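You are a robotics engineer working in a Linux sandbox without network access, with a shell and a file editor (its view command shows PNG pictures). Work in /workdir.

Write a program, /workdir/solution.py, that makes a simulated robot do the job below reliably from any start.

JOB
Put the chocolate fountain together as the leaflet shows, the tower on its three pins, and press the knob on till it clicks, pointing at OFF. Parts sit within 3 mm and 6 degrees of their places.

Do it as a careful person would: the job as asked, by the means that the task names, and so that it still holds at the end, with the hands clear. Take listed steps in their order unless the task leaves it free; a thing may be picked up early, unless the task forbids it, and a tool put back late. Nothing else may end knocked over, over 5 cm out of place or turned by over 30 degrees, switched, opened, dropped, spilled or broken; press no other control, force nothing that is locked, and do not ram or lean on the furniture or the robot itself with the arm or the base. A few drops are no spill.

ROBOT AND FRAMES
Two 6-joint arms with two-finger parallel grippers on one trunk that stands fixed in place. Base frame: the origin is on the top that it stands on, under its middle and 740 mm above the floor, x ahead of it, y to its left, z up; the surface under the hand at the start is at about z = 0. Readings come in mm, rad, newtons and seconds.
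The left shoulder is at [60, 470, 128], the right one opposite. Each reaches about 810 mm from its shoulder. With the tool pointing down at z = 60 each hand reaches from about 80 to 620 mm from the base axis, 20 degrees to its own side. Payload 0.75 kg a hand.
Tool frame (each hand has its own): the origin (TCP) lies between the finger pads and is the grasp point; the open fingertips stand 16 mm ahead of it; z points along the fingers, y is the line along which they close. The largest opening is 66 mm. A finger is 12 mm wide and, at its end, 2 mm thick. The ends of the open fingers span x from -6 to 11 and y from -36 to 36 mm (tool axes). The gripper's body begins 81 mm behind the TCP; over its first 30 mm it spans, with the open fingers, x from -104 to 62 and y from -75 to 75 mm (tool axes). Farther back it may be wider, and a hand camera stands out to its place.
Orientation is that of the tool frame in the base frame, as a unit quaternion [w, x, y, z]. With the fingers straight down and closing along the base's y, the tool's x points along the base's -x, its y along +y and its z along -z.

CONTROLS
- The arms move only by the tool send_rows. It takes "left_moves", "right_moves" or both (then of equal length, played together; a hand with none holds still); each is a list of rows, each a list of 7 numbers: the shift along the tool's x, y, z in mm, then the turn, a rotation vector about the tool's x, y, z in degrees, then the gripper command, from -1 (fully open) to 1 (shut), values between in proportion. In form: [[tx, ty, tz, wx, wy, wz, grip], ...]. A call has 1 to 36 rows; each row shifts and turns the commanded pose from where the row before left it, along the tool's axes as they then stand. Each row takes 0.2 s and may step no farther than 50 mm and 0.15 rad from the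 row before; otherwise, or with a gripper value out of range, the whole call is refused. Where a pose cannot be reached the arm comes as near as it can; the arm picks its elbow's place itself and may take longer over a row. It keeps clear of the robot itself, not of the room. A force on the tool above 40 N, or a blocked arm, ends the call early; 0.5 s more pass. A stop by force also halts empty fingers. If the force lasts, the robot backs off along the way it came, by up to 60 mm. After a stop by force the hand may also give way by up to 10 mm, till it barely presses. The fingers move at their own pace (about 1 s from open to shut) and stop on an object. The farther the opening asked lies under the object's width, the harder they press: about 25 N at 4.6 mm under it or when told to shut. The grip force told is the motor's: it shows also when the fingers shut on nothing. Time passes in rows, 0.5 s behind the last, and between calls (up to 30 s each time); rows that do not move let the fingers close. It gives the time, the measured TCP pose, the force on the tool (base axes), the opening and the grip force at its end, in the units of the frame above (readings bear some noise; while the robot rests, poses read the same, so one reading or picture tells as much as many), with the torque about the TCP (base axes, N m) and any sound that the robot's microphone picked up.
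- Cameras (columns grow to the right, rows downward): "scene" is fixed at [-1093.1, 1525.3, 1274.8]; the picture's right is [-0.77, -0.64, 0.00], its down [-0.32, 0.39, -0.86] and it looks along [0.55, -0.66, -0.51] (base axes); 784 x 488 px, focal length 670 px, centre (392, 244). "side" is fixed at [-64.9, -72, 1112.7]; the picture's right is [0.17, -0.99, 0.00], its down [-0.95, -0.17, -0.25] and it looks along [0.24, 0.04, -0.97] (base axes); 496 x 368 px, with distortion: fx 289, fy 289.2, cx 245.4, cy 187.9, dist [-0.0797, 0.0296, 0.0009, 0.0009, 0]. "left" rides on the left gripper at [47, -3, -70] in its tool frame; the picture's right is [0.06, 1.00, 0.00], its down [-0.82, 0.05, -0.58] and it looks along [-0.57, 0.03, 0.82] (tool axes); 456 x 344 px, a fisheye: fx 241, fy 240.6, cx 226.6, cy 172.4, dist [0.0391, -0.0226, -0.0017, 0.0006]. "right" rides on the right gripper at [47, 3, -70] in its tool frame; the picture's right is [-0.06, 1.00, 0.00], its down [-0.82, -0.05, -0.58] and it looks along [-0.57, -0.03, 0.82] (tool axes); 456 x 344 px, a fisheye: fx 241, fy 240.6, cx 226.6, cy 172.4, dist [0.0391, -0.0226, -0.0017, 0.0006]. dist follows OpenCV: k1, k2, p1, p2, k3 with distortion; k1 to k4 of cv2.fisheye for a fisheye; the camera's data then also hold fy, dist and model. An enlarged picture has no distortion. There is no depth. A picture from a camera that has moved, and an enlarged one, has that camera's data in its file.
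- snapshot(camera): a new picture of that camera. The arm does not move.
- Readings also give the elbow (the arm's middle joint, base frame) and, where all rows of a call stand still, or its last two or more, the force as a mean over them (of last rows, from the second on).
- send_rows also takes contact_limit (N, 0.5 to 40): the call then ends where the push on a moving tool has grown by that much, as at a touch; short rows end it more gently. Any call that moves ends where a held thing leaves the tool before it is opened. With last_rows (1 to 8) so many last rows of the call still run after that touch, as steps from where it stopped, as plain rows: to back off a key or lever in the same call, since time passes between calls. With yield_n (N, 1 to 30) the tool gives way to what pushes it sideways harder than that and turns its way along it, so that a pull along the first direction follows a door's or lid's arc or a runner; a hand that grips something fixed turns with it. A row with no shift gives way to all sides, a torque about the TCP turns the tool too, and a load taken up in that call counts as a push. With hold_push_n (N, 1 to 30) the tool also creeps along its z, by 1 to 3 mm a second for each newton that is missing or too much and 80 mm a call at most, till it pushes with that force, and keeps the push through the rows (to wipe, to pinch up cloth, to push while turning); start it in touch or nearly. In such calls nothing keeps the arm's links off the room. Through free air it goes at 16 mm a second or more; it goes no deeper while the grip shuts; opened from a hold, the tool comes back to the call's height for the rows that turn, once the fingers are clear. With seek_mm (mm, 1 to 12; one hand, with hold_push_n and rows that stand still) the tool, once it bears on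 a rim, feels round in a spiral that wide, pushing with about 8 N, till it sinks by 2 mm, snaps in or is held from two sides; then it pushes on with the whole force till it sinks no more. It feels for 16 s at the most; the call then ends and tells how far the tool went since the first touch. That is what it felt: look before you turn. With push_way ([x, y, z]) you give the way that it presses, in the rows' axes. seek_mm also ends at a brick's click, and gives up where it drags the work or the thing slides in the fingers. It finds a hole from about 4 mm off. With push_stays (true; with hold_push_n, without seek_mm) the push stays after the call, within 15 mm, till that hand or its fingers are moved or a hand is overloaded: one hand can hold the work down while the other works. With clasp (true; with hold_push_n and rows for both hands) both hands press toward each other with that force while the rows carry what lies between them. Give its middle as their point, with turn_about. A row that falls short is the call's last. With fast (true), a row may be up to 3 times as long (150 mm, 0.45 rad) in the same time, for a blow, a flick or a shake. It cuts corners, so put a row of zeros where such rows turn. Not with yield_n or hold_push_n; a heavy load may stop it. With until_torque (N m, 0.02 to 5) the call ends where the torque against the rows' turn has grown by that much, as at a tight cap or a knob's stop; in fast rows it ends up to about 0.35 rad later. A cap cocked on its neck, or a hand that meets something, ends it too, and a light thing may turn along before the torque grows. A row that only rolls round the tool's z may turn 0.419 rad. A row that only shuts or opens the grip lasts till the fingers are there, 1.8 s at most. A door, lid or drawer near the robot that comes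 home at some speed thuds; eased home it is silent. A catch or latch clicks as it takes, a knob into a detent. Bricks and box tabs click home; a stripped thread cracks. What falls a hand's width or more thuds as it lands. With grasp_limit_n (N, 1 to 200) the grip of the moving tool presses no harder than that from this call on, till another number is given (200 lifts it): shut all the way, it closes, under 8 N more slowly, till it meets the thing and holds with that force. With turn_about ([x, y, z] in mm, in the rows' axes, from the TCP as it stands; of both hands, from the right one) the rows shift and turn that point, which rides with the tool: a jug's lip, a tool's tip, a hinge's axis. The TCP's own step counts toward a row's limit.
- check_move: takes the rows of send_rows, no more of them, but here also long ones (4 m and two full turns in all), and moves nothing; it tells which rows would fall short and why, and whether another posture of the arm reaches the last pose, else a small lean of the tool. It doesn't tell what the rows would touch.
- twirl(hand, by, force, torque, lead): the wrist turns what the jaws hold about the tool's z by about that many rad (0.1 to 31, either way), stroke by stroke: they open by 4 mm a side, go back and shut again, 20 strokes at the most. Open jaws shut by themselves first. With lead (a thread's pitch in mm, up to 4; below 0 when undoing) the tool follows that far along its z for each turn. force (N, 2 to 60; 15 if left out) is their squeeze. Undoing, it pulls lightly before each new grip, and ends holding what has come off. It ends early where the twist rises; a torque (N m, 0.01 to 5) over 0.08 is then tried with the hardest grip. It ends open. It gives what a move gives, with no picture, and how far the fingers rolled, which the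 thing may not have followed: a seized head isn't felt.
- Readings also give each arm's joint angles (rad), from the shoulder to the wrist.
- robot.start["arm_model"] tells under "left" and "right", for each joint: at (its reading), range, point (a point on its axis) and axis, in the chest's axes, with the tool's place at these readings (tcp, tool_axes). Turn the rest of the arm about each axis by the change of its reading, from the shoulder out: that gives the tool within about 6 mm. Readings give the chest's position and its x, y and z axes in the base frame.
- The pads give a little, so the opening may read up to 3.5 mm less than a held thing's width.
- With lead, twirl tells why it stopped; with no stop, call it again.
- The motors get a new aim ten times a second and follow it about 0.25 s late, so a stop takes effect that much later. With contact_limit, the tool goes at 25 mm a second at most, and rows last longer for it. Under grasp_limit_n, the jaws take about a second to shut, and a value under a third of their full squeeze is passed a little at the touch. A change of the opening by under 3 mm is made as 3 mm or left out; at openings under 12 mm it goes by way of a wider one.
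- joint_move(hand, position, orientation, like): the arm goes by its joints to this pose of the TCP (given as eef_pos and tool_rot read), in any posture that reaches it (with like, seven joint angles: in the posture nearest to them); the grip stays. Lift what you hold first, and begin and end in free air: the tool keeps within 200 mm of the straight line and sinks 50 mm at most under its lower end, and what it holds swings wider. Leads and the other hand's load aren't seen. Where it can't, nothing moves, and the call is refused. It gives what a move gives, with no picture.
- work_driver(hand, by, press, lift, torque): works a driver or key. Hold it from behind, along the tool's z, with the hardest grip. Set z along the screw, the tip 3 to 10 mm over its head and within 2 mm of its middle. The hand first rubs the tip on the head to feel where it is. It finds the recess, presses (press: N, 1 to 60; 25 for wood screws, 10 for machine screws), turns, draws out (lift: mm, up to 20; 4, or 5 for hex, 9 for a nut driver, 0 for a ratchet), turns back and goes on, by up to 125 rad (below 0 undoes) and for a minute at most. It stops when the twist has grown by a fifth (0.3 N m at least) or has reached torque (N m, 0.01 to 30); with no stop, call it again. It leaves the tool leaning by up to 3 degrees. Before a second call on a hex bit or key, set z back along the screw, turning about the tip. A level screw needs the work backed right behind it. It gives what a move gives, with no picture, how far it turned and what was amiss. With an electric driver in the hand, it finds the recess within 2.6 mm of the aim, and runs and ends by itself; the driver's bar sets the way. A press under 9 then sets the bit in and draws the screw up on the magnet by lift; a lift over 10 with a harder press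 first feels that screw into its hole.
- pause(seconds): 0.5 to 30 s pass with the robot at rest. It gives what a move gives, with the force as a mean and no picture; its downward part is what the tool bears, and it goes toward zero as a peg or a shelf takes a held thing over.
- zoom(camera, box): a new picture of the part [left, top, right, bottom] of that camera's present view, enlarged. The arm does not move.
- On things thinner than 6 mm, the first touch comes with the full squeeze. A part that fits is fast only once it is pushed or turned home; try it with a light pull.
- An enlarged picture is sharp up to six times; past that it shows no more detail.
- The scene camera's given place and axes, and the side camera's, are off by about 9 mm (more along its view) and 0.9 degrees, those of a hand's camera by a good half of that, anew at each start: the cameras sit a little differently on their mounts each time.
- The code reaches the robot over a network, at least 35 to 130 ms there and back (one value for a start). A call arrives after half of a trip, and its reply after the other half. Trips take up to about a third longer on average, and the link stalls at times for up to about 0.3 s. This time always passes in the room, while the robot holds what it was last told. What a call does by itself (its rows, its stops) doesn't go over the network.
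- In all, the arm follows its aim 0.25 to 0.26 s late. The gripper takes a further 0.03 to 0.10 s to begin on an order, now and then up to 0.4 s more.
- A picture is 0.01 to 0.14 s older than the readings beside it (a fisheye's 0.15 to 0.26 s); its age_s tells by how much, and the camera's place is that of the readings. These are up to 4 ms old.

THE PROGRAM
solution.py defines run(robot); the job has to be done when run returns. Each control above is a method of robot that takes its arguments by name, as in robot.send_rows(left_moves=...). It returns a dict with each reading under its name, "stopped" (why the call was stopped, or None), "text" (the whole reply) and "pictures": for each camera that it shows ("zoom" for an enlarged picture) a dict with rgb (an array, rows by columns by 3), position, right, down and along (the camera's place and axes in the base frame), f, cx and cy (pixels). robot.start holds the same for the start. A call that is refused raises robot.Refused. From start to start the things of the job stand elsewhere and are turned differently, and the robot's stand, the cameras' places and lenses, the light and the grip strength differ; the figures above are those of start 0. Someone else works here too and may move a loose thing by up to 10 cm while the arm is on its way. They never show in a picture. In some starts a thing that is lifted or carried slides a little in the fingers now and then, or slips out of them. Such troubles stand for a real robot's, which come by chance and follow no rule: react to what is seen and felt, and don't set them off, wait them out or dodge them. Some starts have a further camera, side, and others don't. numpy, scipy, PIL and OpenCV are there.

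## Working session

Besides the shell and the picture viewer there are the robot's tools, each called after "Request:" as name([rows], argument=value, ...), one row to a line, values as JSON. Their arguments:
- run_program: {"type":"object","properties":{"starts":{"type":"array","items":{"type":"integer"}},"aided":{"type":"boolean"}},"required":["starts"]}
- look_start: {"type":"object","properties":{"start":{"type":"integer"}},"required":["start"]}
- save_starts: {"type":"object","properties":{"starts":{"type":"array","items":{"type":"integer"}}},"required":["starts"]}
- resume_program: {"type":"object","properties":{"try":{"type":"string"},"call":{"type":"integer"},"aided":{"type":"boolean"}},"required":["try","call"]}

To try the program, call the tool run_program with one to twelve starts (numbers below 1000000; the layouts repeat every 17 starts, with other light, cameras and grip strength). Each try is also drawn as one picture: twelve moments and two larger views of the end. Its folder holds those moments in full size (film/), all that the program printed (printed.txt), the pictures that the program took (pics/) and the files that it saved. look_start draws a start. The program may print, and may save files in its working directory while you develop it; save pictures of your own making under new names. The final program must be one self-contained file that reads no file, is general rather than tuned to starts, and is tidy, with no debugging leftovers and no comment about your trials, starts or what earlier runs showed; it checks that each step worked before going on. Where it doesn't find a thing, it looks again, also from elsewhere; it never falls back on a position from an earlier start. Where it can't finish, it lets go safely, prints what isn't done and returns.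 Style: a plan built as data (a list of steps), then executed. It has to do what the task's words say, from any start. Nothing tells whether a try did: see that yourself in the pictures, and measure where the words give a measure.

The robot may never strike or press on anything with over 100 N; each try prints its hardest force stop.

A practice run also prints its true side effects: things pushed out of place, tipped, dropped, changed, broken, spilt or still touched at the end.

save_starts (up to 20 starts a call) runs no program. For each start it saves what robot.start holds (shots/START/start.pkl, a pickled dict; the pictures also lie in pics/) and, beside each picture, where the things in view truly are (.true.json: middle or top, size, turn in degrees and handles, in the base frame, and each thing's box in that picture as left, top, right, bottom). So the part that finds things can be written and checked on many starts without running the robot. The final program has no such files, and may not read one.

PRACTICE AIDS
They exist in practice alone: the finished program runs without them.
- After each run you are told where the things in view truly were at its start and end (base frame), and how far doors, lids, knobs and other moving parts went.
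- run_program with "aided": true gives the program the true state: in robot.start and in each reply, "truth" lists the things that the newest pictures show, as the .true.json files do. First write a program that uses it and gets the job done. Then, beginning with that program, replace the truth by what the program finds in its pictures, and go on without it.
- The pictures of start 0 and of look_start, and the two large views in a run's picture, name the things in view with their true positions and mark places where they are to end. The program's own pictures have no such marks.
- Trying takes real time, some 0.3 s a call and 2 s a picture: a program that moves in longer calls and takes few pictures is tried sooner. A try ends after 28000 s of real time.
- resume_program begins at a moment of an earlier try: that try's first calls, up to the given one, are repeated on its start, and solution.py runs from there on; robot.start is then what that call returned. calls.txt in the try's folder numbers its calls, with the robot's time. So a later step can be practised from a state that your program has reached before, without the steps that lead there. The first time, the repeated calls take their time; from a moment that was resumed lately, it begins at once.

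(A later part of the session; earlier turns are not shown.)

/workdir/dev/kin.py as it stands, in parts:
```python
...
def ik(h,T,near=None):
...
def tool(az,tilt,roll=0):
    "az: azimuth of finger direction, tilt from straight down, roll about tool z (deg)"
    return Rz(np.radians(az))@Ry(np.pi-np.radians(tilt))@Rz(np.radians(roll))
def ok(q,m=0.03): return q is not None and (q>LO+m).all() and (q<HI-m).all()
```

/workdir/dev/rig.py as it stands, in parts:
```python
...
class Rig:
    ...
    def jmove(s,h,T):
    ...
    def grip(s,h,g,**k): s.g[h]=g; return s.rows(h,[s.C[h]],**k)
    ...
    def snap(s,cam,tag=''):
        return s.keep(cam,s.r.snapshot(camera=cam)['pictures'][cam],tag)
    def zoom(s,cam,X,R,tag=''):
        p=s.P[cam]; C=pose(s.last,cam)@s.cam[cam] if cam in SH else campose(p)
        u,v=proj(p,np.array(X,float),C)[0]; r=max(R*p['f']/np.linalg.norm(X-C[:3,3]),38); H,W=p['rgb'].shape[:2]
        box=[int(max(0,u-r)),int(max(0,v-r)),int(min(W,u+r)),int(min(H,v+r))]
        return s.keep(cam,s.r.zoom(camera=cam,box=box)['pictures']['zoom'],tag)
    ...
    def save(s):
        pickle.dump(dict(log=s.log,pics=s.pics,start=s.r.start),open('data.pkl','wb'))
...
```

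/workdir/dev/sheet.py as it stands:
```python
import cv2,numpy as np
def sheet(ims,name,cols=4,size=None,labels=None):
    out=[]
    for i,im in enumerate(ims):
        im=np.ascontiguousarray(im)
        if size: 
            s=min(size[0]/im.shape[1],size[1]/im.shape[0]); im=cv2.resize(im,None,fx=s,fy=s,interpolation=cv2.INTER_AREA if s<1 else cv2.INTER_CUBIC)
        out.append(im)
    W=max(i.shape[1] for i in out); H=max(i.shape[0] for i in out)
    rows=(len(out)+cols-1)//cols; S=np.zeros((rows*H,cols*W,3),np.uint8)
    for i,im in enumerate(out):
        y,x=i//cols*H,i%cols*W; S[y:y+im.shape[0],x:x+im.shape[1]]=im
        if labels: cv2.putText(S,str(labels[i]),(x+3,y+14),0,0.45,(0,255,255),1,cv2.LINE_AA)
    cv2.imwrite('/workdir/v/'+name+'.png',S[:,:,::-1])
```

View /workdir/v/a.png

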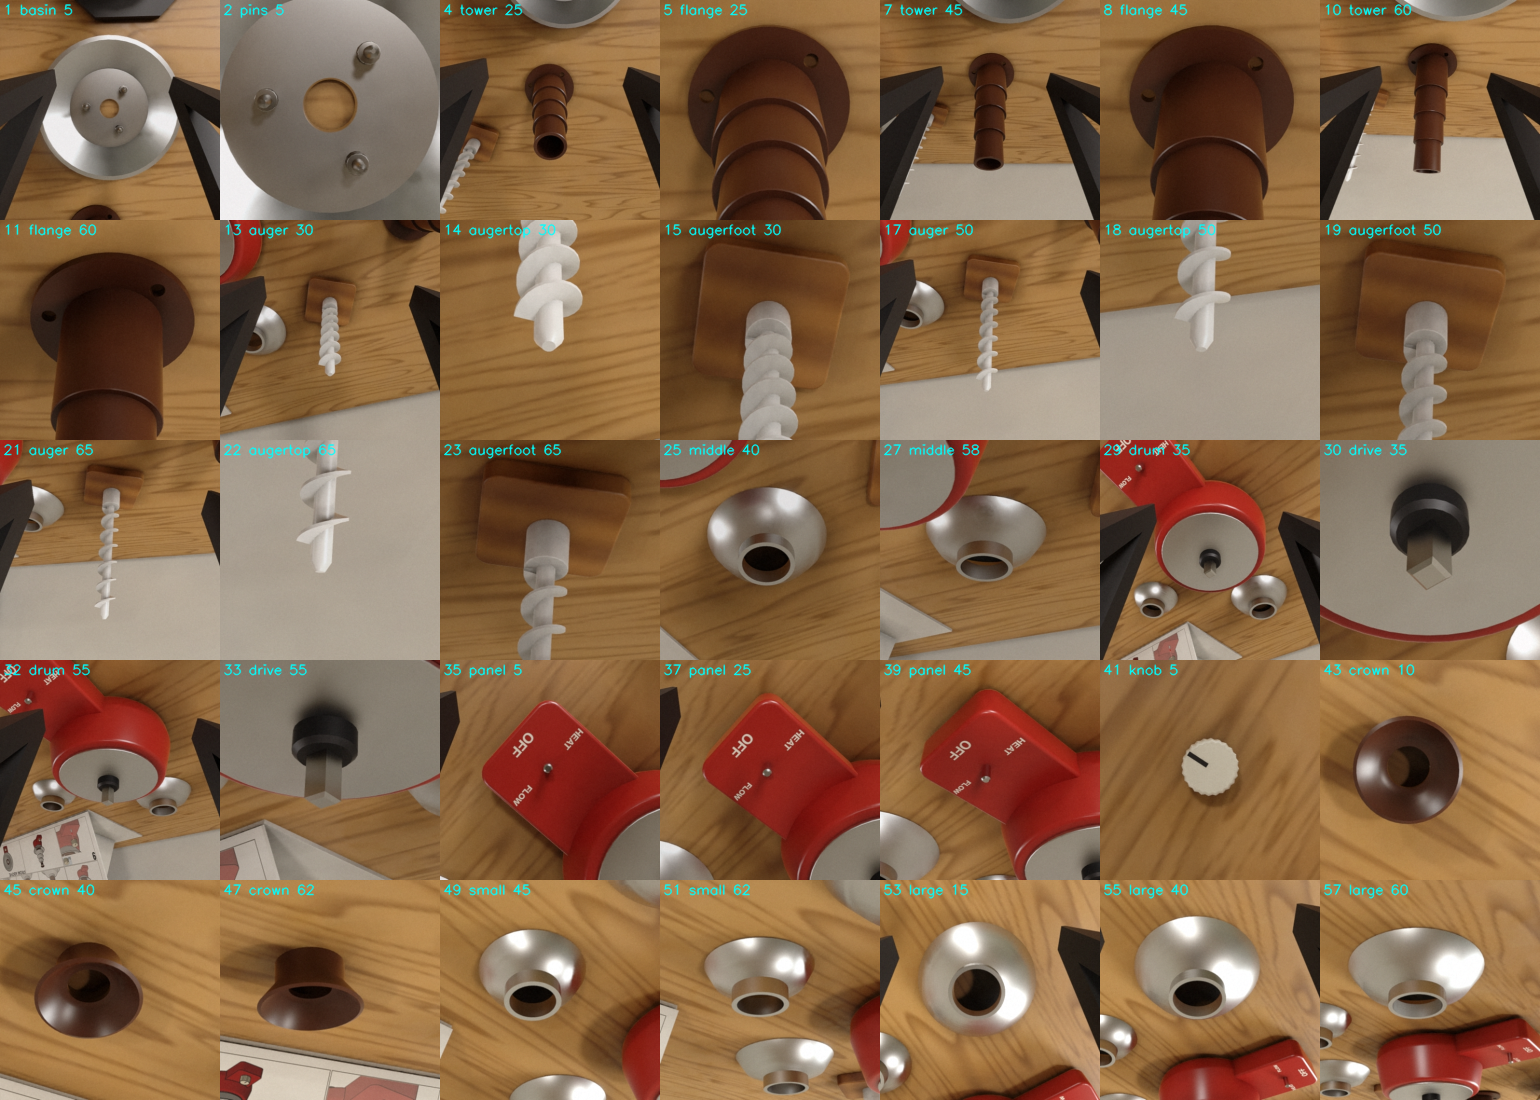

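```bash
cd /workdir; mkdir -p src; cat > src/a_geometry.py <<'EOF'
import cv2
import numpy as np
from scipy.spatial import ConvexHull
from scipy.spatial.transform import Rotation

# ----------------------------------------------------------------------------------------------
# Poses: 4 x 4 matrices, millimetres and radians
# ----------------------------------------------------------------------------------------------

UP = np.array([0.0, 0.0, 1.0])
norm = np.linalg.norm
inv = np.linalg.inv
rad = np.radians


def rot(vector):
    return cv2.Rodrigues(np.asarray(vector, float).reshape(3))[0]


def rotvec(matrix):
    return Rotation.from_matrix(matrix[:3, :3]).as_rotvec()


def rot_x(a):
    c, s = np.cos(a), np.sin(a)
    return np.array([[1, 0, 0], [0, c, -s], [0, s, c]])


def rot_y(a):
    c, s = np.cos(a), np.sin(a)
    return np.array([[c, 0, s], [0, 1, 0], [-s, 0, c]])


def rot_z(a):
    c, s = np.cos(a), np.sin(a)
    return np.array([[c, -s, 0], [s, c, 0], [0, 0, 1]])


def frame(position=(0, 0, 0), axes=np.eye(3)):
    pose = np.eye(4)
    pose[:3, :3] = axes
    pose[:3, 3] = position
    return pose


def nudge(six):
    """The pose of a shift and a rotation vector."""
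    return frame(six[:3], rot(six[3:]))


def six_of(pose):
    return np.concatenate([pose[:3, 3], rotvec(pose)])


def apply(pose, points):
    return np.asarray(points, float) @ pose[:3, :3].T + pose[:3, 3]


def shifted(pose, shift):
    return frame(pose[:3, 3] + shift, pose[:3, :3])


def unit(v):
    return v / (norm(v, axis=-1, keepdims=True) + 1e-12)


def wrap(angle, period=2 * np.pi):
    return (angle + period / 2) % period - period / 2


def heading(v):
    return np.arctan2(v[1], v[0])


def yaw_of(pose):
    return np.arctan2(pose[1, 0] - pose[0, 1], pose[0, 0] + pose[1, 1])


def angle_between(a, b):
    return np.arctan2(norm(np.cross(a, b)), a @ b)


def polar(radius, angle, z=0.0):
    return np.array([radius * np.cos(angle), radius * np.sin(angle), z])
EOF
cat > src/b_shapes.py <<'EOF'
# ----------------------------------------------------------------------------------------------
# Shapes: each tells its edges as seen from an eye, and which points it hides from that eye
# ----------------------------------------------------------------------------------------------


class Turned:
    """A solid of revolution. The profile runs counter-clockwise through (radius, height, sharp)."""

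    def __init__(self, profile, at=(0, 0, 0)):
        self.at = np.array(at, float)
        self.a = np.array(profile, float)[:, :2]
        self.sharp = np.array(profile)[:, 2]
        self.b = np.roll(self.a, -1, axis=0)
        self.length = norm(self.b - self.a, axis=1)
        self.along = (self.b - self.a) / self.length[:, None]
        self.out = np.column_stack([self.along[:, 1], -self.along[:, 0]])

    def edges(self, eye, step):
        """Points, their tangents and outward directions."""
        eye = eye - self.at
        reach, bearing = np.hypot(eye[0], eye[1]) + 1e-9, heading(eye)
        found = []
        for i, (r, z) in enumerate(self.a):
            before, after = self.out[i - 1], self.out[i]
            if r > 0 and self.sharp[i] >= 0:
                phi = np.linspace(0, 2 * np.pi, max(12, int(2 * np.pi * r / step)), endpoint=False)
                view = np.column_stack([reach * np.cos(phi - bearing) - r, np.full(len(phi), eye[2] - z)])
                front = [view @ n > 0 for n in (before, after)]
                phi = phi[front[0] | front[1] if self.sharp[i] else front[0] ^ front[1]]
                found.append((np.tile([r, z], (len(phi), 1)), phi, None, unit(before + after)))
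            if after[0] > 0.05 and self.sharp[i] >= 0:
                cosine = (r - after[1] * (eye[2] - z) / after[0]) / reach
                count = int(self.length[i] / step + 0.5)
                if abs(cosine) < 1 and count:
                    rz = self.a[i] + np.outer((np.arange(count) + 0.5) / count, self.b[i] - self.a[i])
                    for side in (-1, 1):
                        found.append((rz, np.full(count, bearing + side * np.arccos(cosine)), self.along[i], after))
        points, tangents, outward = [], [], []
        for rz, phi, along, out in found:
            radial = np.column_stack([np.cos(phi), np.sin(phi), 0 * phi])
            points.append(self.at + radial * rz[:, :1] + UP * rz[:, 1:])
            tangents.append(np.cross(UP, radial) if along is None else radial * along[0] + UP * along[1])
            outward.append(radial * out[0] + UP * out[1])
        return np.vstack(points), np.vstack(tangents), np.vstack(outward)

    def hides(self, eye, points):
        p = points - self.at
        d = unit(eye - points)
        far = norm(eye - points, axis=1)[:, None]
        nr, nz = self.out.T
        level = (self.out * self.a).sum(1)
        rest = level - nz * p[:, 2:]
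        qa = nr ** 2 * (d[:, :2] ** 2).sum(1)[:, None] - (nz * d[:, 2:]) ** 2
        qb = nr ** 2 * (d[:, :2] * p[:, :2]).sum(1)[:, None] + rest * nz * d[:, 2:]
        qc = nr ** 2 * (p[:, :2] ** 2).sum(1)[:, None] - rest ** 2
        root = np.sqrt(np.maximum(qb ** 2 - qa * qc, 0))
        qa = np.where(np.abs(qa) < 1e-12, 1e-12, qa)
        hidden = np.zeros(len(points), bool)
        for t in ((-qb - root) / qa, (-qb + root) / qa):
            r = np.hypot(p[:, :1] + t * d[:, :1], p[:, 1:2] + t * d[:, 1:2]) - self.a[:, 0]
            z = p[:, 2:] + t * d[:, 2:] - self.a[:, 1]
            s = r * self.along[:, 0] + z * self.along[:, 1]
            hidden |= ((t > 0.3) & (t < far) & (np.abs(r * nr + z * nz) < 1e-3) & (s >= 0) & (s <= self.length)).any(1)
        return hidden


class Block:
    """The convex hull of some corners; unless it is drawn, it only hides things."""

    def __init__(self, corners, drawn=True):
        self.corners = np.array(corners, float)
        hull = ConvexHull(self.corners)
        self.planes = hull.equations
        self.lines = []
        for face, (simplex, neighbours) in enumerate(zip(hull.simplices, hull.neighbors)):
            for k, other in enumerate(neighbours):
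                normals = self.planes[[face, other], :3]
                if drawn and other > face and normals[0] @ normals[1] < 0.999:
                    self.lines.append((*self.corners[np.delete(simplex, k)], normals))

    def edges(self, eye, step):
        found = [np.zeros((0, 9))]
        for a, b, normals in self.lines:
            front = normals @ (eye - a) > 0
            count = int(norm(b - a) / step + 0.5)
            if count and (front.any() if normals[0] @ normals[1] < 0.8 else front[0] != front[1]):
                points = a + np.outer((np.arange(count) + 0.5) / count, b - a)
                found.append(np.hstack([points, np.tile([*unit(b - a), *unit(normals.sum(0))], (count, 1))]))
        return np.hsplit(np.vstack(found), 3)

    def hides(self, eye, points):
        start = points @ self.planes[:, :3].T + self.planes[:, 3]
        rate = (self.planes[:, :3] @ eye + self.planes[:, 3]) - start
        t = -start / np.where(np.abs(rate) < 1e-9, 1e-9, rate)
        enter = np.where(rate < 0, t, 0).max(1).clip(0, None)
        leave = np.where(rate >= 0, t, 1).min(1).clip(None, 1)
        return leave - enter > 1e-3


class Line:
    """An edge along some points that belongs to no solid; seen only from the side it faces."""

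    def __init__(self, points, faces=UP):
        self.points, self.faces = np.array(points, float), np.array(faces, float)

    def edges(self, eye, step):
        run = np.concatenate([[0], np.cumsum(norm(np.diff(self.points, axis=0), axis=1))])
        count = max(int(run[-1] / step), min(8, len(run)))
        at = (np.arange(count) + 0.5) / count * run[-1]
        k = np.searchsorted(run, at) - 1
        tangents = unit(self.points[k + 1] - self.points[k])
        points = self.points[k] + tangents * (at - run[k])[:, None]
        seen = (eye - points) @ self.faces >= 0
        return points[seen], tangents[seen], np.tile(self.faces, (seen.sum(), 1))

    def hides(self, eye, points):
        return np.zeros(len(points), bool)


def circle(radius, centre, count=24):
    return np.array([polar(radius, a) for a in np.linspace(0, 2 * np.pi, count + 1)]) + centre


def box(x, y, z):
    return np.array([(a, b, c) for a in x for b in y for c in z], float)


def rounded(x, y, radius, z):
    """The closed outline of a rectangle with round corners."""
    corners = [(x[1] - radius, y[1] - radius), (x[0] + radius, y[1] - radius),
               (x[0] + radius, y[0] + radius), (x[1] - radius, y[0] + radius)]
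    points = [polar(radius, (k + i / 4) * np.pi / 2) + (*c, z) for k, c in enumerate(corners) for i in range(5)]
    return np.array(points + points[:1])
EOF
cat > dev/common.py <<'EOF'
import sys,glob,pickle,json,time
sys.path.insert(0,'/workdir/dev')
from sheet import sheet
def load(*names):
    g={}
    for n in names: exec(compile(open(f'/workdir/src/{n}.py').read(),n,'exec'),g)
    return g
import numpy as np
np.set_printoptions(precision=2,suppress=True,linewidth=200)
def data(n): return pickle.load(open(glob.glob(f'/workdir/runs/{n:03d}_*/data.pkl')[0],'rb'))
EOF
python3 -c "
import sys; sys.path.insert(0,'dev')
from common import *
D=data(5); P=D['pics']
sheet([P[i]['rgb'][::-1,::-1] for i in (2,33,11,22,39,47)],'a',cols=3,size=(520,520))
"
```

```text
(no output)
```

View /workdir/v/a.png

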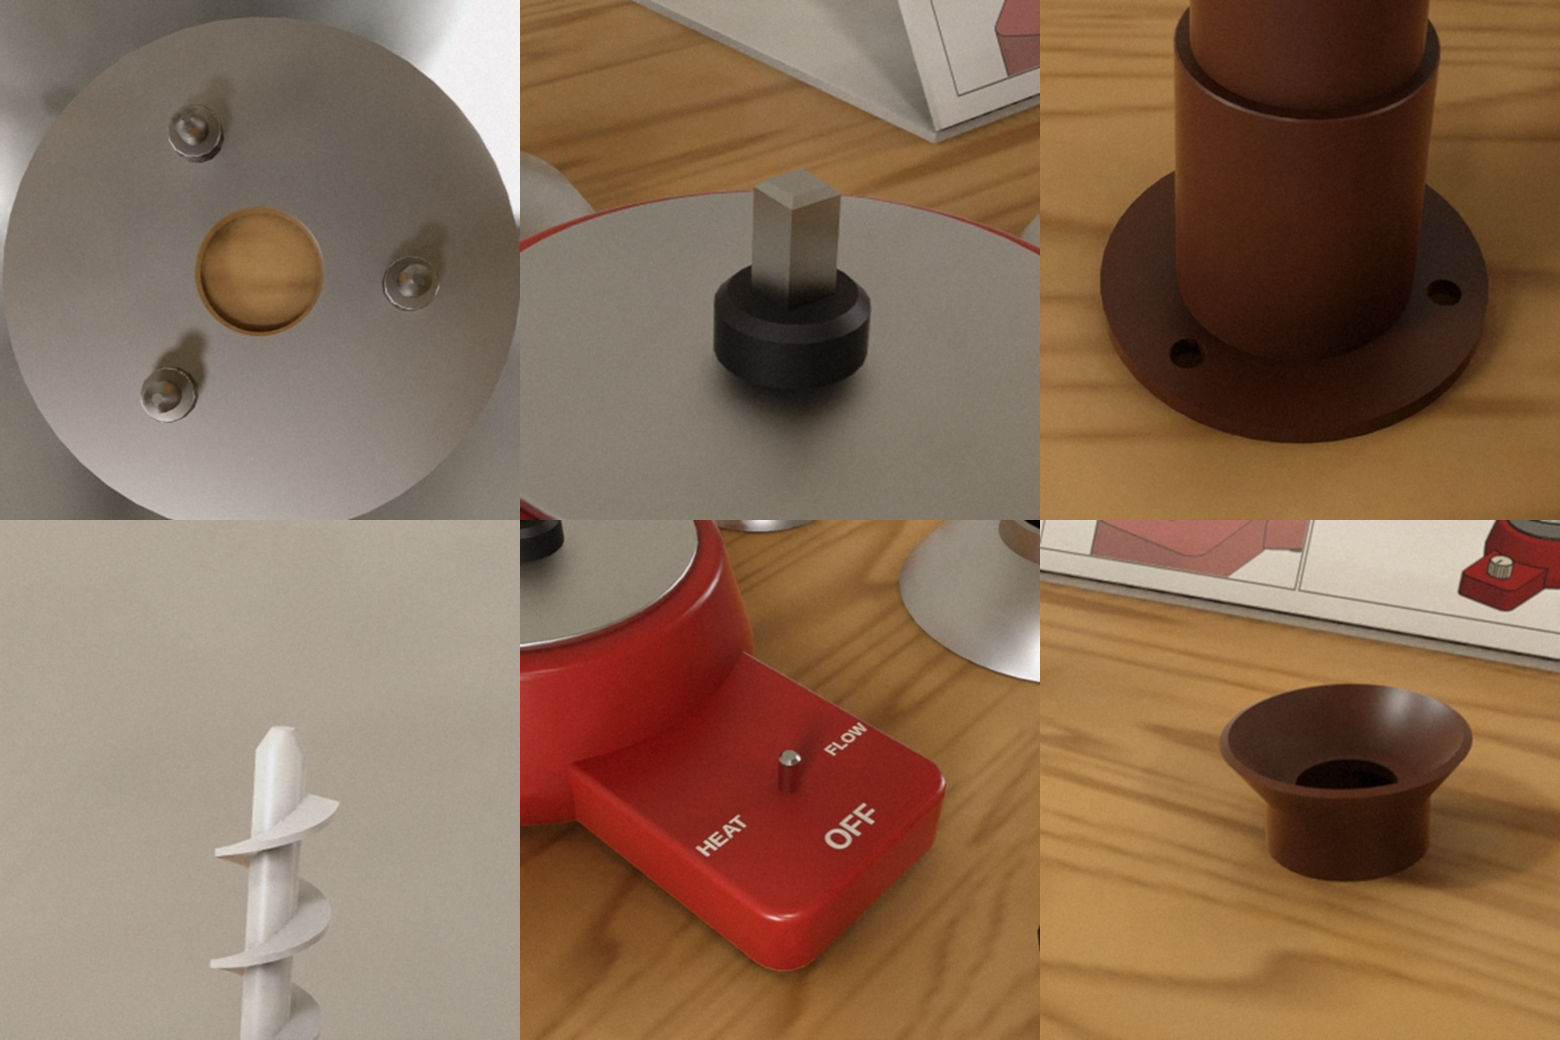

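```bash
cd /workdir; cat > src/d_pictures.py <<'EOF'
# ----------------------------------------------------------------------------------------------
# Pictures, and fitting a shape's edges to them
# ----------------------------------------------------------------------------------------------


class Picture:
    """One picture with its lens. Points are given in the camera's frame."""

    def __init__(self, data):
        self.rgb = np.ascontiguousarray(data["rgb"])
        self.size = np.array(self.rgb.shape[1::-1])
        self.f = np.array([data["f"], data.get("fy", data["f"])])
        self.centre = np.array([data["cx"], data["cy"]]) - PIXEL_CENTRE
        self.bend = data["dist"] if data.get("model") == "fisheye" else None
        self.levels = {}

    def project(self, points):
        points = np.atleast_2d(points)
        if self.bend is None:
            return points[:, :2] / np.maximum(points[:, 2:], 1e-3) * self.f + self.centre
        r = norm(points[:, :2], axis=1) + 1e-9
        angle = np.arctan2(r, points[:, 2]).clip(0, 1.5)
        bent = angle * np.polyval([*self.bend[::-1], 1], angle ** 2)
        return points[:, :2] * (bent / r)[:, None] * self.f + self.centre

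    def rays(self, pixels):
        xy = (np.atleast_2d(pixels) - self.centre) / self.f
        if self.bend is None:
            return unit(np.column_stack([xy, np.ones(len(xy))]))
        bent = norm(xy, axis=1) + 1e-9
        angle = bent
        for _ in range(5):
            angle = bent / np.polyval([*self.bend[::-1], 1], angle ** 2)
        return np.column_stack([xy * (np.sin(angle) / bent)[:, None], np.cos(angle)])

    def holds(self, pixels, margin=3):
        inside = ((pixels >= margin) & (pixels <= self.size - 1 - margin)).all(1)
        return inside if self.bend is None else inside & (norm((pixels - self.centre) / self.f, axis=1) < 1.05)

    def slopes(self, level):
        """The colour slopes at 1 / 2**level of the size, with their direction as a doubled angle."""
        if level not in self.levels:
            image = np.sqrt(self.rgb.astype(np.float32) + 4)
            for _ in range(level):
                image = cv2.pyrDown(image)
            image = cv2.GaussianBlur(image, (0, 0), 0.9 if level == 0 else 0.5)
            gx, gy = (cv2.Sobel(image, cv2.CV_32F, *order, scale=0.125) for order in ((1, 0), (0, 1)))
            self.levels[level] = np.dstack([(gx * gx - gy * gy).sum(2), (2 * gx * gy).sum(2)])
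        return self.levels[level]

    def edge_profiles(self, level, pixels, normals, reach):
        """How much of an edge there is at each step along the normals."""
        steps = np.arange(-reach, reach + 1)[None, :, None]
        line = pixels[:, None] / 2 ** level + steps * normals[:, None]
        tangents = normals[:, None, ::-1] * [-1, 1]
        slopes = sum(cv2.remap(self.slopes(level), (line + k * tangents).astype(np.float32), None, cv2.INTER_LINEAR)
                     for k in (-1.5, 0, 1.5)) / 3
        doubled = np.column_stack([normals[:, 0] ** 2 - normals[:, 1] ** 2, 2 * normals[:, 0] * normals[:, 1]])
        return np.sqrt(np.maximum((slopes * doubled[:, None]).sum(2), 0))


PIXEL_CENTRE = 0.5
EDGE_HALF = 0.12    # the slope at which an edge counts by half


def clearness(slope):
    return slope ** 2 / (slope ** 2 + EDGE_HALF ** 2)


def hidden(shape, pose, points):
    """Which points of the camera's frame a shape at this pose hides from the camera."""
    back = inv(pose)
    local = apply(back, points)
    return np.any([solid.hides(back[:3, 3], local) for solid in shape], axis=0)


class Outline:
    """The edges of a shape that one picture should show, with the shape at a pose in the camera's frame."""

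    def __init__(self, picture, shape, pose, others, spacing=5):
        self.picture = picture
        eye = inv(pose)[:3, 3]
        step = np.clip(spacing * norm(eye) / picture.f[0], 0.8, 8)
        points, tangents, outward = (np.vstack(a) for a in zip(*(solid.edges(eye, step) for solid in shape)))
        seen = apply(pose, points)
        keep = (seen[:, 2] > 15) & picture.holds(picture.project(seen))
        points, tangents, lifted = points[keep], tangents[keep], apply(pose, points + 0.12 * outward)[keep]
        keep = np.ones(len(points), bool)
        for other, other_pose in [(shape, pose), *others]:
            keep[keep] = ~hidden(other, other_pose, lifted[keep])
        self.points, self.tangents = points[keep], tangents[keep]

    def pixels(self, pose):
        return self.picture.project(apply(pose, self.points))

    def normals(self, pose):
        along = unit(self.picture.project(apply(pose, self.points + 0.05 * self.tangents)) - self.pixels(pose))
        return along[:, ::-1] * [-1, 1]

    def rates(self, pose):
        """How the pixels move with each of the pose's six freedoms."""
        pixels = self.pixels(pose)
        return np.dstack([(self.pixels(pose @ nudge(1e-4 * e)) - pixels) / 1e-4 for e in np.eye(6)])

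    def find_edges(self, pose, level, reach):
        """Offsets (pixels) and weights of the edges that cross each point's normal."""
        profile = self.picture.edge_profiles(level, self.pixels(pose), self.normals(pose), reach + 1)
        before, here, after = profile[:, :-2], profile[:, 1:-1], profile[:, 2:]
        peak = (here > before) & (here >= after)
        fine = 0.5 * (before - after) / np.minimum(before - 2 * here + after, -1e-9)
        return (np.arange(-reach, reach + 1) + np.where(peak, fine, 0)) * 2 ** level, peak * clearness(here)

    def shifts(self, pose, level, reach, count):
        """The shifts across the picture, up to some pixels, at which the outline meets most edges."""
        slopes = self.picture.slopes(level)
        reach = int(reach / 2 ** level) + 1
        pad = reach + 2
        pixels = np.round(self.pixels(pose) / 2 ** level).astype(int) + pad
        normals = self.normals(pose)
        bins = np.round(np.arctan2(normals[:, 1], normals[:, 0]) / np.pi * 12).astype(int) % 12
        score = np.zeros((2 * reach + 1,) * 2, np.float32)
        for b in np.unique(bins):
            doubled = np.float32([np.cos(b * np.pi / 6), np.sin(b * np.pi / 6)])
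            across = np.maximum(slopes @ doubled - 0.5 * norm(slopes, axis=2), 0)
            answer = np.pad(across / (across + 2 * EDGE_HALF ** 2), pad, constant_values=0.1)
            for u, v in pixels[bins == b]:
                score += answer[v - reach:v + reach + 1, u - reach:u + reach + 1]
        v, u = np.nonzero(score >= cv2.dilate(score, np.ones((5, 5))))
        best = np.argsort(-score[v, u])[:count]
        best = best[score[v, u][best] >= 0.75 * score.max()]
        return (np.column_stack([u, v])[best] - reach) * 2.0 ** level


class Fit:
    """A shape's pose in the camera's frame, drawn from a guess with a spread onto the edges of pictures."""

    def __init__(self, pictures, shape, guess, spread, others=(), pose=None):
        self.pictures, self.shape, self.others = pictures, shape, others
        self.guess, self.prior = guess, inv(spread + np.diag([1e-4] * 3 + [1e-8] * 3))
        self.pose = guess if pose is None else pose
        self.information = np.zeros((6, 6))
        self.pull = np.zeros(6)
        self.match, self.count = 0.0, 0

    def outlines(self, spacing=5):
        outlines = [Outline(picture, self.shape, self.pose, self.others, spacing) for picture in self.pictures]
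        return [outline for outline in outlines if len(outline.points) >= 6]

    def settle(self, widths):
        """Draws the outline to edges within ever smaller widths (pixels)."""
        for width in widths:
            level = int(np.clip(np.log2(width / 1.5), 0, 3))
            terms = []
            for outline in self.outlines(5 if level == 0 else 8):
                rates = np.einsum("nik,ni->nk", outline.rates(self.pose), outline.normals(self.pose))
                offsets, weights = outline.find_edges(self.pose, level, int(3 * width / 2 ** level) + 2)
                terms.append((rates, offsets, weights))
            if not terms:
                self.match, self.count = 0.0, 0
                return self
            rates, offsets, weights = (np.vstack(a) for a in zip(*terms))
            strayed = six_of(inv(self.guess) @ self.pose)
            change = np.zeros(6)
            for _ in range(6):
                near = weights * np.exp(-0.5 * ((offsets - (rates @ change)[:, None]) / width) ** 2)
                total = near.sum(1)
                aim = (near * offsets).sum(1) / (total + 1e-9)
                trust = total / (total + 0.25) / (2 * width) ** 2
                self.information = rates.T @ (rates * trust[:, None])
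                pull = rates.T @ (trust * aim)
                change = np.linalg.solve(self.information + self.prior, pull - self.prior @ strayed)
            self.pull = pull - self.information @ change
            self.pose = self.pose @ nudge(change)
            self.match, self.count = near.max(1).mean(), len(near)
        return self

    def surprise(self):
        strayed = six_of(inv(self.guess) @ self.pose)
        return strayed @ self.prior @ strayed


def fit_shape(pictures, shape, guess, spread, others=(), tries=3):
    """The best fit near a guess: shifts across the first picture are searched, the rest is drawn in."""
    best = Fit(pictures, shape, guess, spread, others)
    outline = Outline(pictures[0], shape, guess, others, 6)
    if len(outline.points) < 6:
        return best
    rates = outline.rates(guess)
    shift_rate = rates.mean(0)
    shift_spread = shift_rate @ spread @ shift_rate.T + np.eye(2)
    gain = spread @ shift_rate.T @ inv(shift_spread)
    rest = spread - gain @ shift_rate @ spread
    across = np.einsum("nik,ni->nk", rates, outline.normals(guess))
    blur = np.sqrt(np.einsum("nk,kl,nl->n", across, rest, across).mean())
    extent = outline.pixels(guess).std(0).max()
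    level = int(np.clip(np.log2(min(max(blur, 1), extent / 8) + 1e-3), 0, 3))
    reach = min(3 * np.sqrt(np.linalg.eigvalsh(shift_spread)[-1]) + 2, 200)
    widths = [w for w in (12, 8, 5, 3.3, 2.2) if w <= max(1.5 * 2 ** level, min(blur, extent / 8), 2.2)] + [1.5, 1.1]
    fits = []
    for shift in outline.shifts(guess, level, reach, tries):
        pose = guess @ nudge(gain @ shift)
        missing = outline.pixels(guess).mean(0) + shift - outline.pixels(pose).mean(0)
        fits.append(Fit(pictures, shape, guess, spread, others, pose @ nudge(gain @ missing)).settle(widths))
    return max(fits, key=lambda fit: fit.match - 0.002 * fit.surprise()).settle([1.1])
EOF
cat > src/c_parts.py <<'EOF'
def tier(skirt, collar, bore, height):
    neck = height - 10
    dome = [(skirt + (collar - skirt) * s, neck * (s + 0.35 * s * (1 - s)), 0) for s in (0.33, 0.67)]
    return [Turned([(skirt - 3, 0, 1), (skirt, 0, 1), *dome, (collar, neck, 1), (collar, height, 1), (bore, height, 1), (bore, neck - 2, 1)])]
PINS=[polar(32,rad(a)) for a in (90,210,330)]
SHAPES=dict(
 basin=[Turned([(13,0,1),(54,0,1),(86,34,1),(81,34,1),(52,3,1),(13,3,1)])]+[Turned([(0,3,0),(5,3,1),(5,13,1),(3,13,0),(3,22,0),(1,26,0),(0,26,0)],p) for p in PINS],
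 tower=[Turned([(12.5,0,1),(40,0,1),(40,4,1),(24,4,1),(24,60,1),(21,60,1),(21,98,1),(18,98,1),(18,132,1),(15.5,132,1),(15.5,166,1),(12.5,166,1)])],
 large=tier(62,26,22,38), middle=tier(50,23,19,34), small=tier(39,20,16,30),
 crown=[Turned([(16,0,1),(20,0,1),(20,16,0),(29,28,1),(27,28,1),(12,16,1),(12,12,1),(16,12,1)])],
 knob=[Turned([(0,0,0),(14.2,0,1),(14.2,17,1),(0,17,0)])],
 base=[Turned([(0,0,0),(70,0,0),(72,10,0),(70,35,0),(64,58,0),(58,62,0),(58,64,1),(12,64,1),(12,72,1),(10,74,1),(0,74,0)]),Block(box((-4.5,4.5),(-4.5,4.5),(74,89))),
    Block(np.vstack([rounded((-146,-40),(-36,36),8,z) for z in (0,26)])),Turned([(0,26,0),(3,26,1),(3,36,1),(2,38,1),(0,38,0)],(-108,0,0))],
 auger=[Turned([(0,0,0),(10,0,1),(10,22,1),(4.5,22,-1),(4.5,145,0),(4.5,156,0),(2.5,160,1),(0,160,0)])],
 stand=[Block(np.vstack([rounded((-35,35),(-35,35),8,z) for z in (0,12)]))],
)
EOF
cat >> dev/common.py <<'EOF'
import cv2
def draw(G,pic,items,scale=1,others=()):
    im=cv2.resize(pic.rgb,None,fx=scale,fy=scale,interpolation=cv2.INTER_CUBIC)
    cols=[(0,255,0),(0,255,255),(255,0,255),(255,255,0),(60,120,255)]
    for k,(shape,pose) in enumerate(items):
        o=G['Outline'](pic,shape,pose,[x for j,x in enumerate(items) if j!=k]+list(others),6/scale)
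        for u,v in (o.pixels(pose)+0.5)*scale-0.5: cv2.circle(im,(int(round(u*8)),int(round(v*8))),5,cols[k%5],-1,cv2.LINE_AA,3)
    return im
def campose(p):
    R=np.array([p['right'],p['down'],p['along']]).T; u,_,v=np.linalg.svd(R); T=np.eye(4); T[:3,:3]=u@v; T[:3,3]=p['position']; return T
NAMES={'fountain basin':'basin','fountain auger':'auger','fountain tower':'tower','large fountain tier':'large','middle fountain tier':'middle','small fountain tier':'small','fountain crown':'crown','fountain knob':'knob','fountain base':'base','auger stand':'stand','leaflet':'leaflet'}
def truth(s):
    T={}
    for f in glob.glob(f'/workdir/shots/{s%17}/pics/*.true.json'):
        for t in json.load(open(f))['things']:
            n=NAMES[t['name']]; a=np.radians(t['yaw']+90); P=np.eye(4); P[:2,:2]=[[np.cos(a),-np.sin(a)],[np.sin(a),np.cos(a)]]
            P[:3,3]=[t['centre'][0]+(37 if n=='base' else 0),t['centre'][1],t['foot_top_z'][0]]; T[n]=P
    return T
EOF
cat > dev/t1.py <<'EOF'
from common import *
G=load('a_geometry','b_shapes','c_parts','d_pictures'); globals().update(G)
T=truth(2)
names=['basin','auger','tower','large','middle','small','crown','knob',None,'base','stand']
ims=[]
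for i,n in enumerate(names):
    if not n: continue
    p=json.load(open(f'/workdir/runs/002_start2/pics/{i+1:03d}_zoom.json')); p['rgb']=cv2.imread(f'/workdir/runs/002_start2/pics/{i+1:03d}_zoom.png')[:,:,::-1]
    pic=Picture(p); g=inv(campose(p))@T[n]
    t=time.time()
    f=fit_shape([pic],SHAPES[n],g,np.diag([15,15,5,.015,.015,.015])**2)
    print(n,f.match,f.count,six_of(inv(g)@f.pose)*[1,1,1,57,57,57],time.time()-t)
    ims.append(draw(G,pic,[(SHAPES[n],f.pose)]))
sheet([ims[i][:,110:674] for i in (0,2,3,6,8,1)],'a',cols=3,size=(564,488))
EOF
cd dev; python3 t1.py
```

```text
basin 0.6538740118739884 801 [  5.91 -15.13   4.42  -0.58   0.1    1.29] 0.14198732376098633
auger 0.6601053645068866 88 [-16.48  -4.26  -1.14   0.4    0.76  -0.  ] 0.0502772331237793
tower 0.7134600350164348 596 [14.86  1.9  -8.94  0.29 -0.52  0.  ] 0.06269049644470215
large 0.7117405219319785 522 [ -4.72  10.56 -11.45   0.57   0.31   0.  ] 0.10769462585449219
middle 0.6064441251999441 532 [  3.37 -13.99 -14.48  -0.4   -0.37   0.  ] 0.11338281631469727
small 0.54086147379494 563 [ 11.07  -6.71 -14.6   -0.11  -0.63  -0.  ] 0.13027405738830566
crown 0.5430427092276982 597 [  9.39  -4.97 -14.63  -0.88  -0.05   0.  ] 0.1253199577331543
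knob 0.505681927981056 173 [-10.63   4.42  -4.64   0.51  -0.95   0.  ] 0.1019582748413086
base 0.4626481112144739 551 [-7.86 10.72 -6.87  0.64 -0.12  0.9 ] 0.15135765075683594
stand 0.728292513889079 397 [-13.68   6.57 -13.94  -0.07   0.69   0.18] 0.06569886207580566
```

View /workdir/v/a.png

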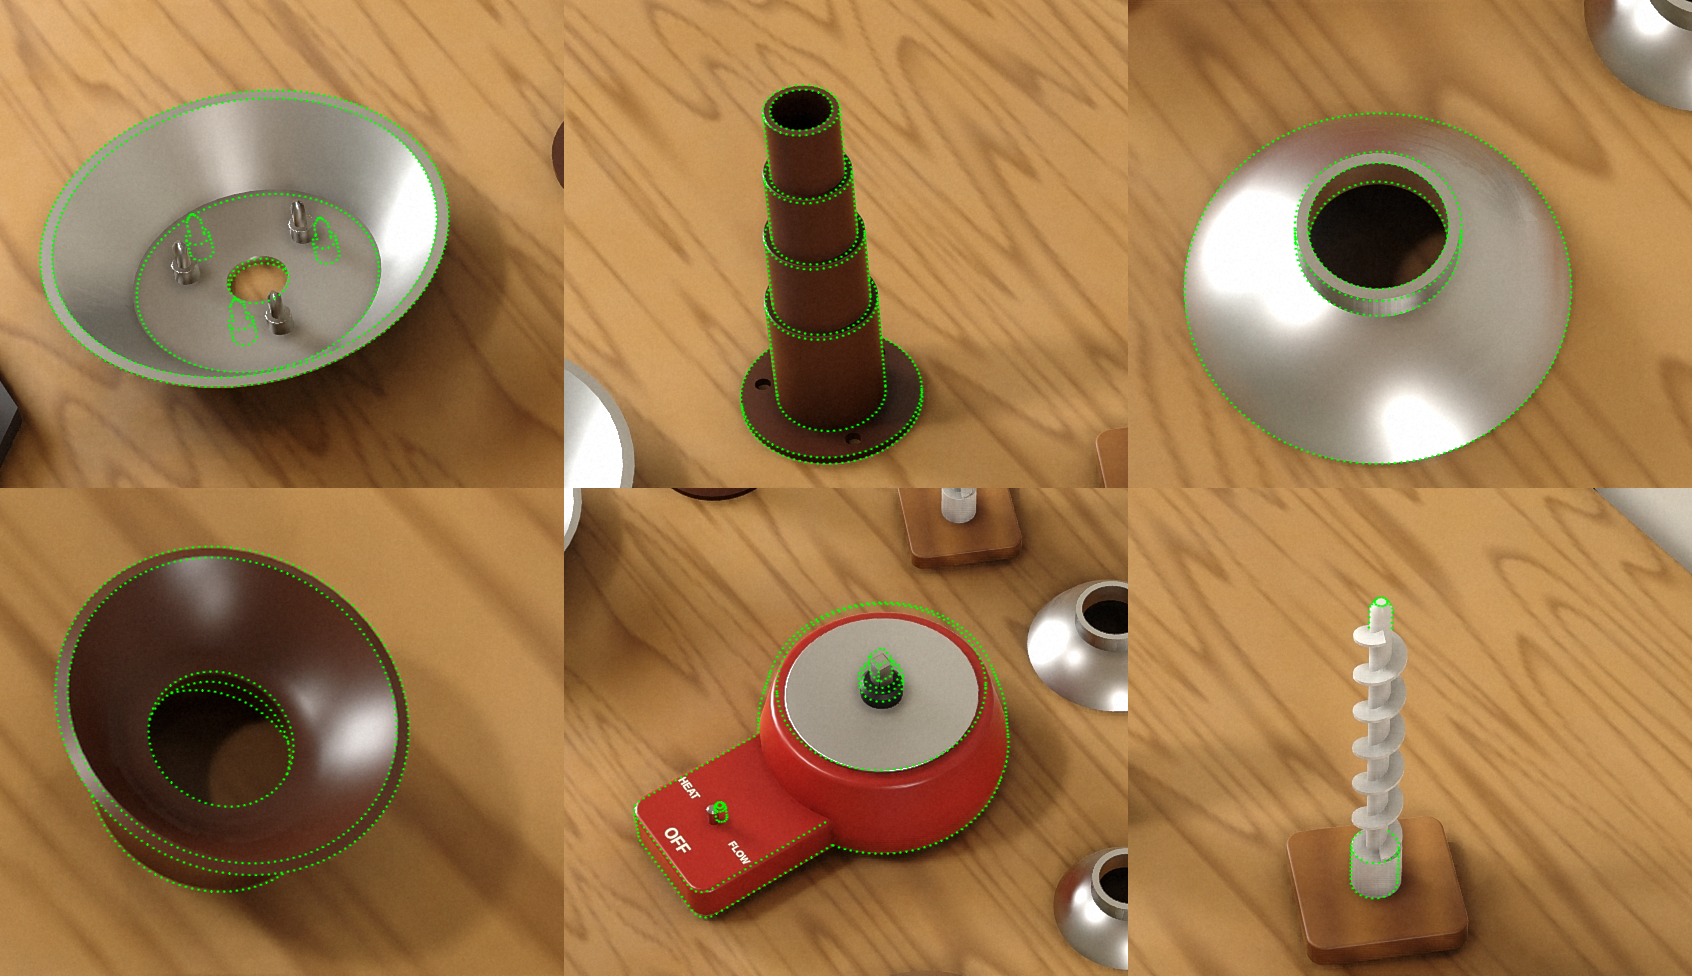

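```bash
cd /workdir; cat > solution.py <<'EOF'
import sys; sys.path.insert(0,'/workdir/dev')
from rig import *
def run(robot):
    R=Rig(robot)
    # gripper of the left hand seen by the right camera
    X=np.array([300,120,260.])
    Tr=R.view('right',X,68,88,330); print(Tr[:3,3],ik('right',Tr))
    R.jmove('right',frame([250,-330,260],tool(30,20)))
    R.jmove('right',Tr)
    for yaw,g in ((-22,-1),(-22,0),(-22,1),(-112,-1),(-112,0),(-112,1),(68,-1),(23,-1)):
        R.g['left']=g
        R.jmove('left',frame([300,120,200],tool(yaw,0))); R.grip('left',g); R.grip('left',g)
        R.zoom('right',X,150,f'grip {yaw} {g}')
        R.zoom('right',X-[0,0,50],45,f'tips {yaw} {g}')
        if yaw==-22: R.snap('left',f'own left {g}'); R.zoom('left',np.array([300,120,190.]),45,f'ownzoom left {g}')
    for g in (0.5,-0.5):
        R.grip('left',g); R.grip('left',g); R.snap('left',f'own left {g}')
    R.grip('left',-1)
    for g in (-1,0,1,-1):
        R.grip('right',g); R.grip('right',g); R.snap('right',f'own right {g}')
    R.jmove('left',frame([330,560,260],tool(15,0)))
    O=dict(basin=([280,441,17],105),knob=([186,228,9],30),drum=([410,150,45],100),panel=([300,150,30],50),shaft=([302,150,32],20),drive=([410,150,75],25),pins=([280,441,15],50))
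    for pos,names in (([290,130,130],('basin','pins')),([200,90,75],('basin','knob')),([300,-70,110],('drum','panel','shaft','drive'))):
        for n in names:
            X=np.array(O[n][0],float); d=X-pos
            if n==names[0] or n=='knob':
                az=np.degrees(np.arctan2(d[1],d[0])); el=np.degrees(np.arctan2(np.hypot(d[0],d[1]),-d[2]))
                T=frame(pos,tool(az,min(el-22,55))); print(n,ik('right',T))
                if not ok(ik('right',T)): break
                if n==names[0]: R.jmove('right',frame([pos[0]-30,pos[1]-60,190],T[:3,:3]))
                R.jmove('right',T); R.snap('right','wide '+n)
            R.zoom('right',X,O[n][1]+8,n+' low')
    R.save()
EOF
```

```text
(no output)
```

Request:
run_program(starts=[2])

```text
start 2: the program ran to its end; ended at 67 s after 87 calls; force stops 0; side effects: none; picture: runs/006_start2/film.png
truly, at the start (base frame, mm): fountain basin middle [280.0, 441.0, 17.0], turned 172.0 degrees; fountain auger middle [553.0, 274.0, 92.0], turned -115.0 degrees; fountain tower middle [459.0, 413.0, 83.0], turned 47.0 degrees; large fountain tier middle [313.0, -31.0, 19.0], turned -77.0 degrees; middle fountain tier middle [569.0, 140.0, 17.0], turned 106.0 degrees; small fountain tier middle [460.0, -11.0, 15.0], turned 57.0 degrees; fountain crown middle [452.0, -204.0, 14.0], turned 49.0 degrees; fountain knob middle [186.0, 228.0, 9.0], turned -91.0 degrees; leaflet middle [658.0, -216.0, 133.0], turned -86.0 degrees; fountain base middle [373.0, 150.0, 45.0], turned -90.0 degrees; auger stand middle [553.0, 274.0, 13.0], turned -115.0 degrees
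truly, at the end (base frame, mm): fountain basin middle [280.0, 441.0, 17.0], turned 172.0 degrees; fountain auger middle [553.0, 274.0, 92.0], turned -115.0 degrees; fountain tower middle [459.0, 413.0, 83.0], turned 47.0 degrees; large fountain tier middle [313.0, -31.0, 19.0], turned -77.0 degrees; middle fountain tier middle [569.0, 140.0, 17.0], turned 106.0 degrees; small fountain tier middle [460.0, -11.0, 15.0], turned 57.0 degrees; fountain crown middle [452.0, -204.0, 14.0], turned 49.0 degrees; fountain knob middle [186.0, 228.0, 9.0], turned -91.0 degrees; fountain base middle [373.0, 150.0, 45.0], turned -90.0 degrees; leaflet middle [658.0, -216.0, 133.0], turned -86.0 degrees; auger stand middle [553.0, 274.0, 13.0], turned -115.0 degrees
[ 199.65 -104.79  266.18] [ 1.22 -0.41  2.12 -0.05  0.51  0.06]
basin [ 1.09  0.6   1.23  0.65  0.64 -0.91]
basin [ 1.32  0.43  1.81  2.77  0.07 -2.78]
knob [ 1.22  0.47  1.6   0.7   0.47 -0.98]
drum [ 0.99  0.06  2.21  2.13  0.11 -2.2 ]
```

```bash
cd /workdir/dev; python3 -c "
from common import *
D=data(6); P=D['pics']
print([(i,p['tag']) for i,p in enumerate(P)])
I=[i for i,p in enumerate(P) if p['tag'] in ('grip -22 -1','grip -112 -1','grip 68 -1','grip -112 1','tips -22 -1','tips -112 -1','tips -112 0','tips -112 1')]
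sheet([P[i]['rgb'][::-1,::-1] for i in I],'a',cols=4,size=(400,400),labels=[P[i]['tag'] for i in I])
I=[i for i,p in enumerate(P) if p['tag'].startswith('own') or p['tag'].endswith('low')]
sheet([P[i]['rgb'] for i in I],'b',cols=6,size=(260,230),labels=[f'{i} '+P[i]['tag'] for i in I])
"
```

```text
[(0, 'grip -22 -1'), (1, 'tips -22 -1'), (2, 'own left -1'), (3, 'ownzoom left -1'), (4, 'grip -22 0'), (5, 'tips -22 0'), (6, 'own left 0'), (7, 'ownzoom left 0'), (8, 'grip -22 1'), (9, 'tips -22 1'), (10, 'own left 1'), (11, 'ownzoom left 1'), (12, 'grip -112 -1'), (13, 'tips -112 -1'), (14, 'grip -112 0'), (15, 'tips -112 0'), (16, 'grip -112 1'), (17, 'tips -112 1'), (18, 'grip 68 -1'), (19, 'tips 68 -1'), (20, 'grip 23 -1'), (21, 'tips 23 -1'), (22, 'own left 0.5'), (23, 'own left -0.5'), (24, 'own right -1'), (25, 'own right 0'), (26, 'own right 1'), (27, 'own right -1'), (28, 'wide basin'), (29, 'basin low'), (30, 'pins low'), (31, 'wide basin'), (32, 'basin low'), (33, 'wide knob'), (34, 'knob low'), (35, 'wide drum'), (36, 'drum low'), (37, 'panel low'), (38, 'shaft low'), (39, 'drive low')]
```

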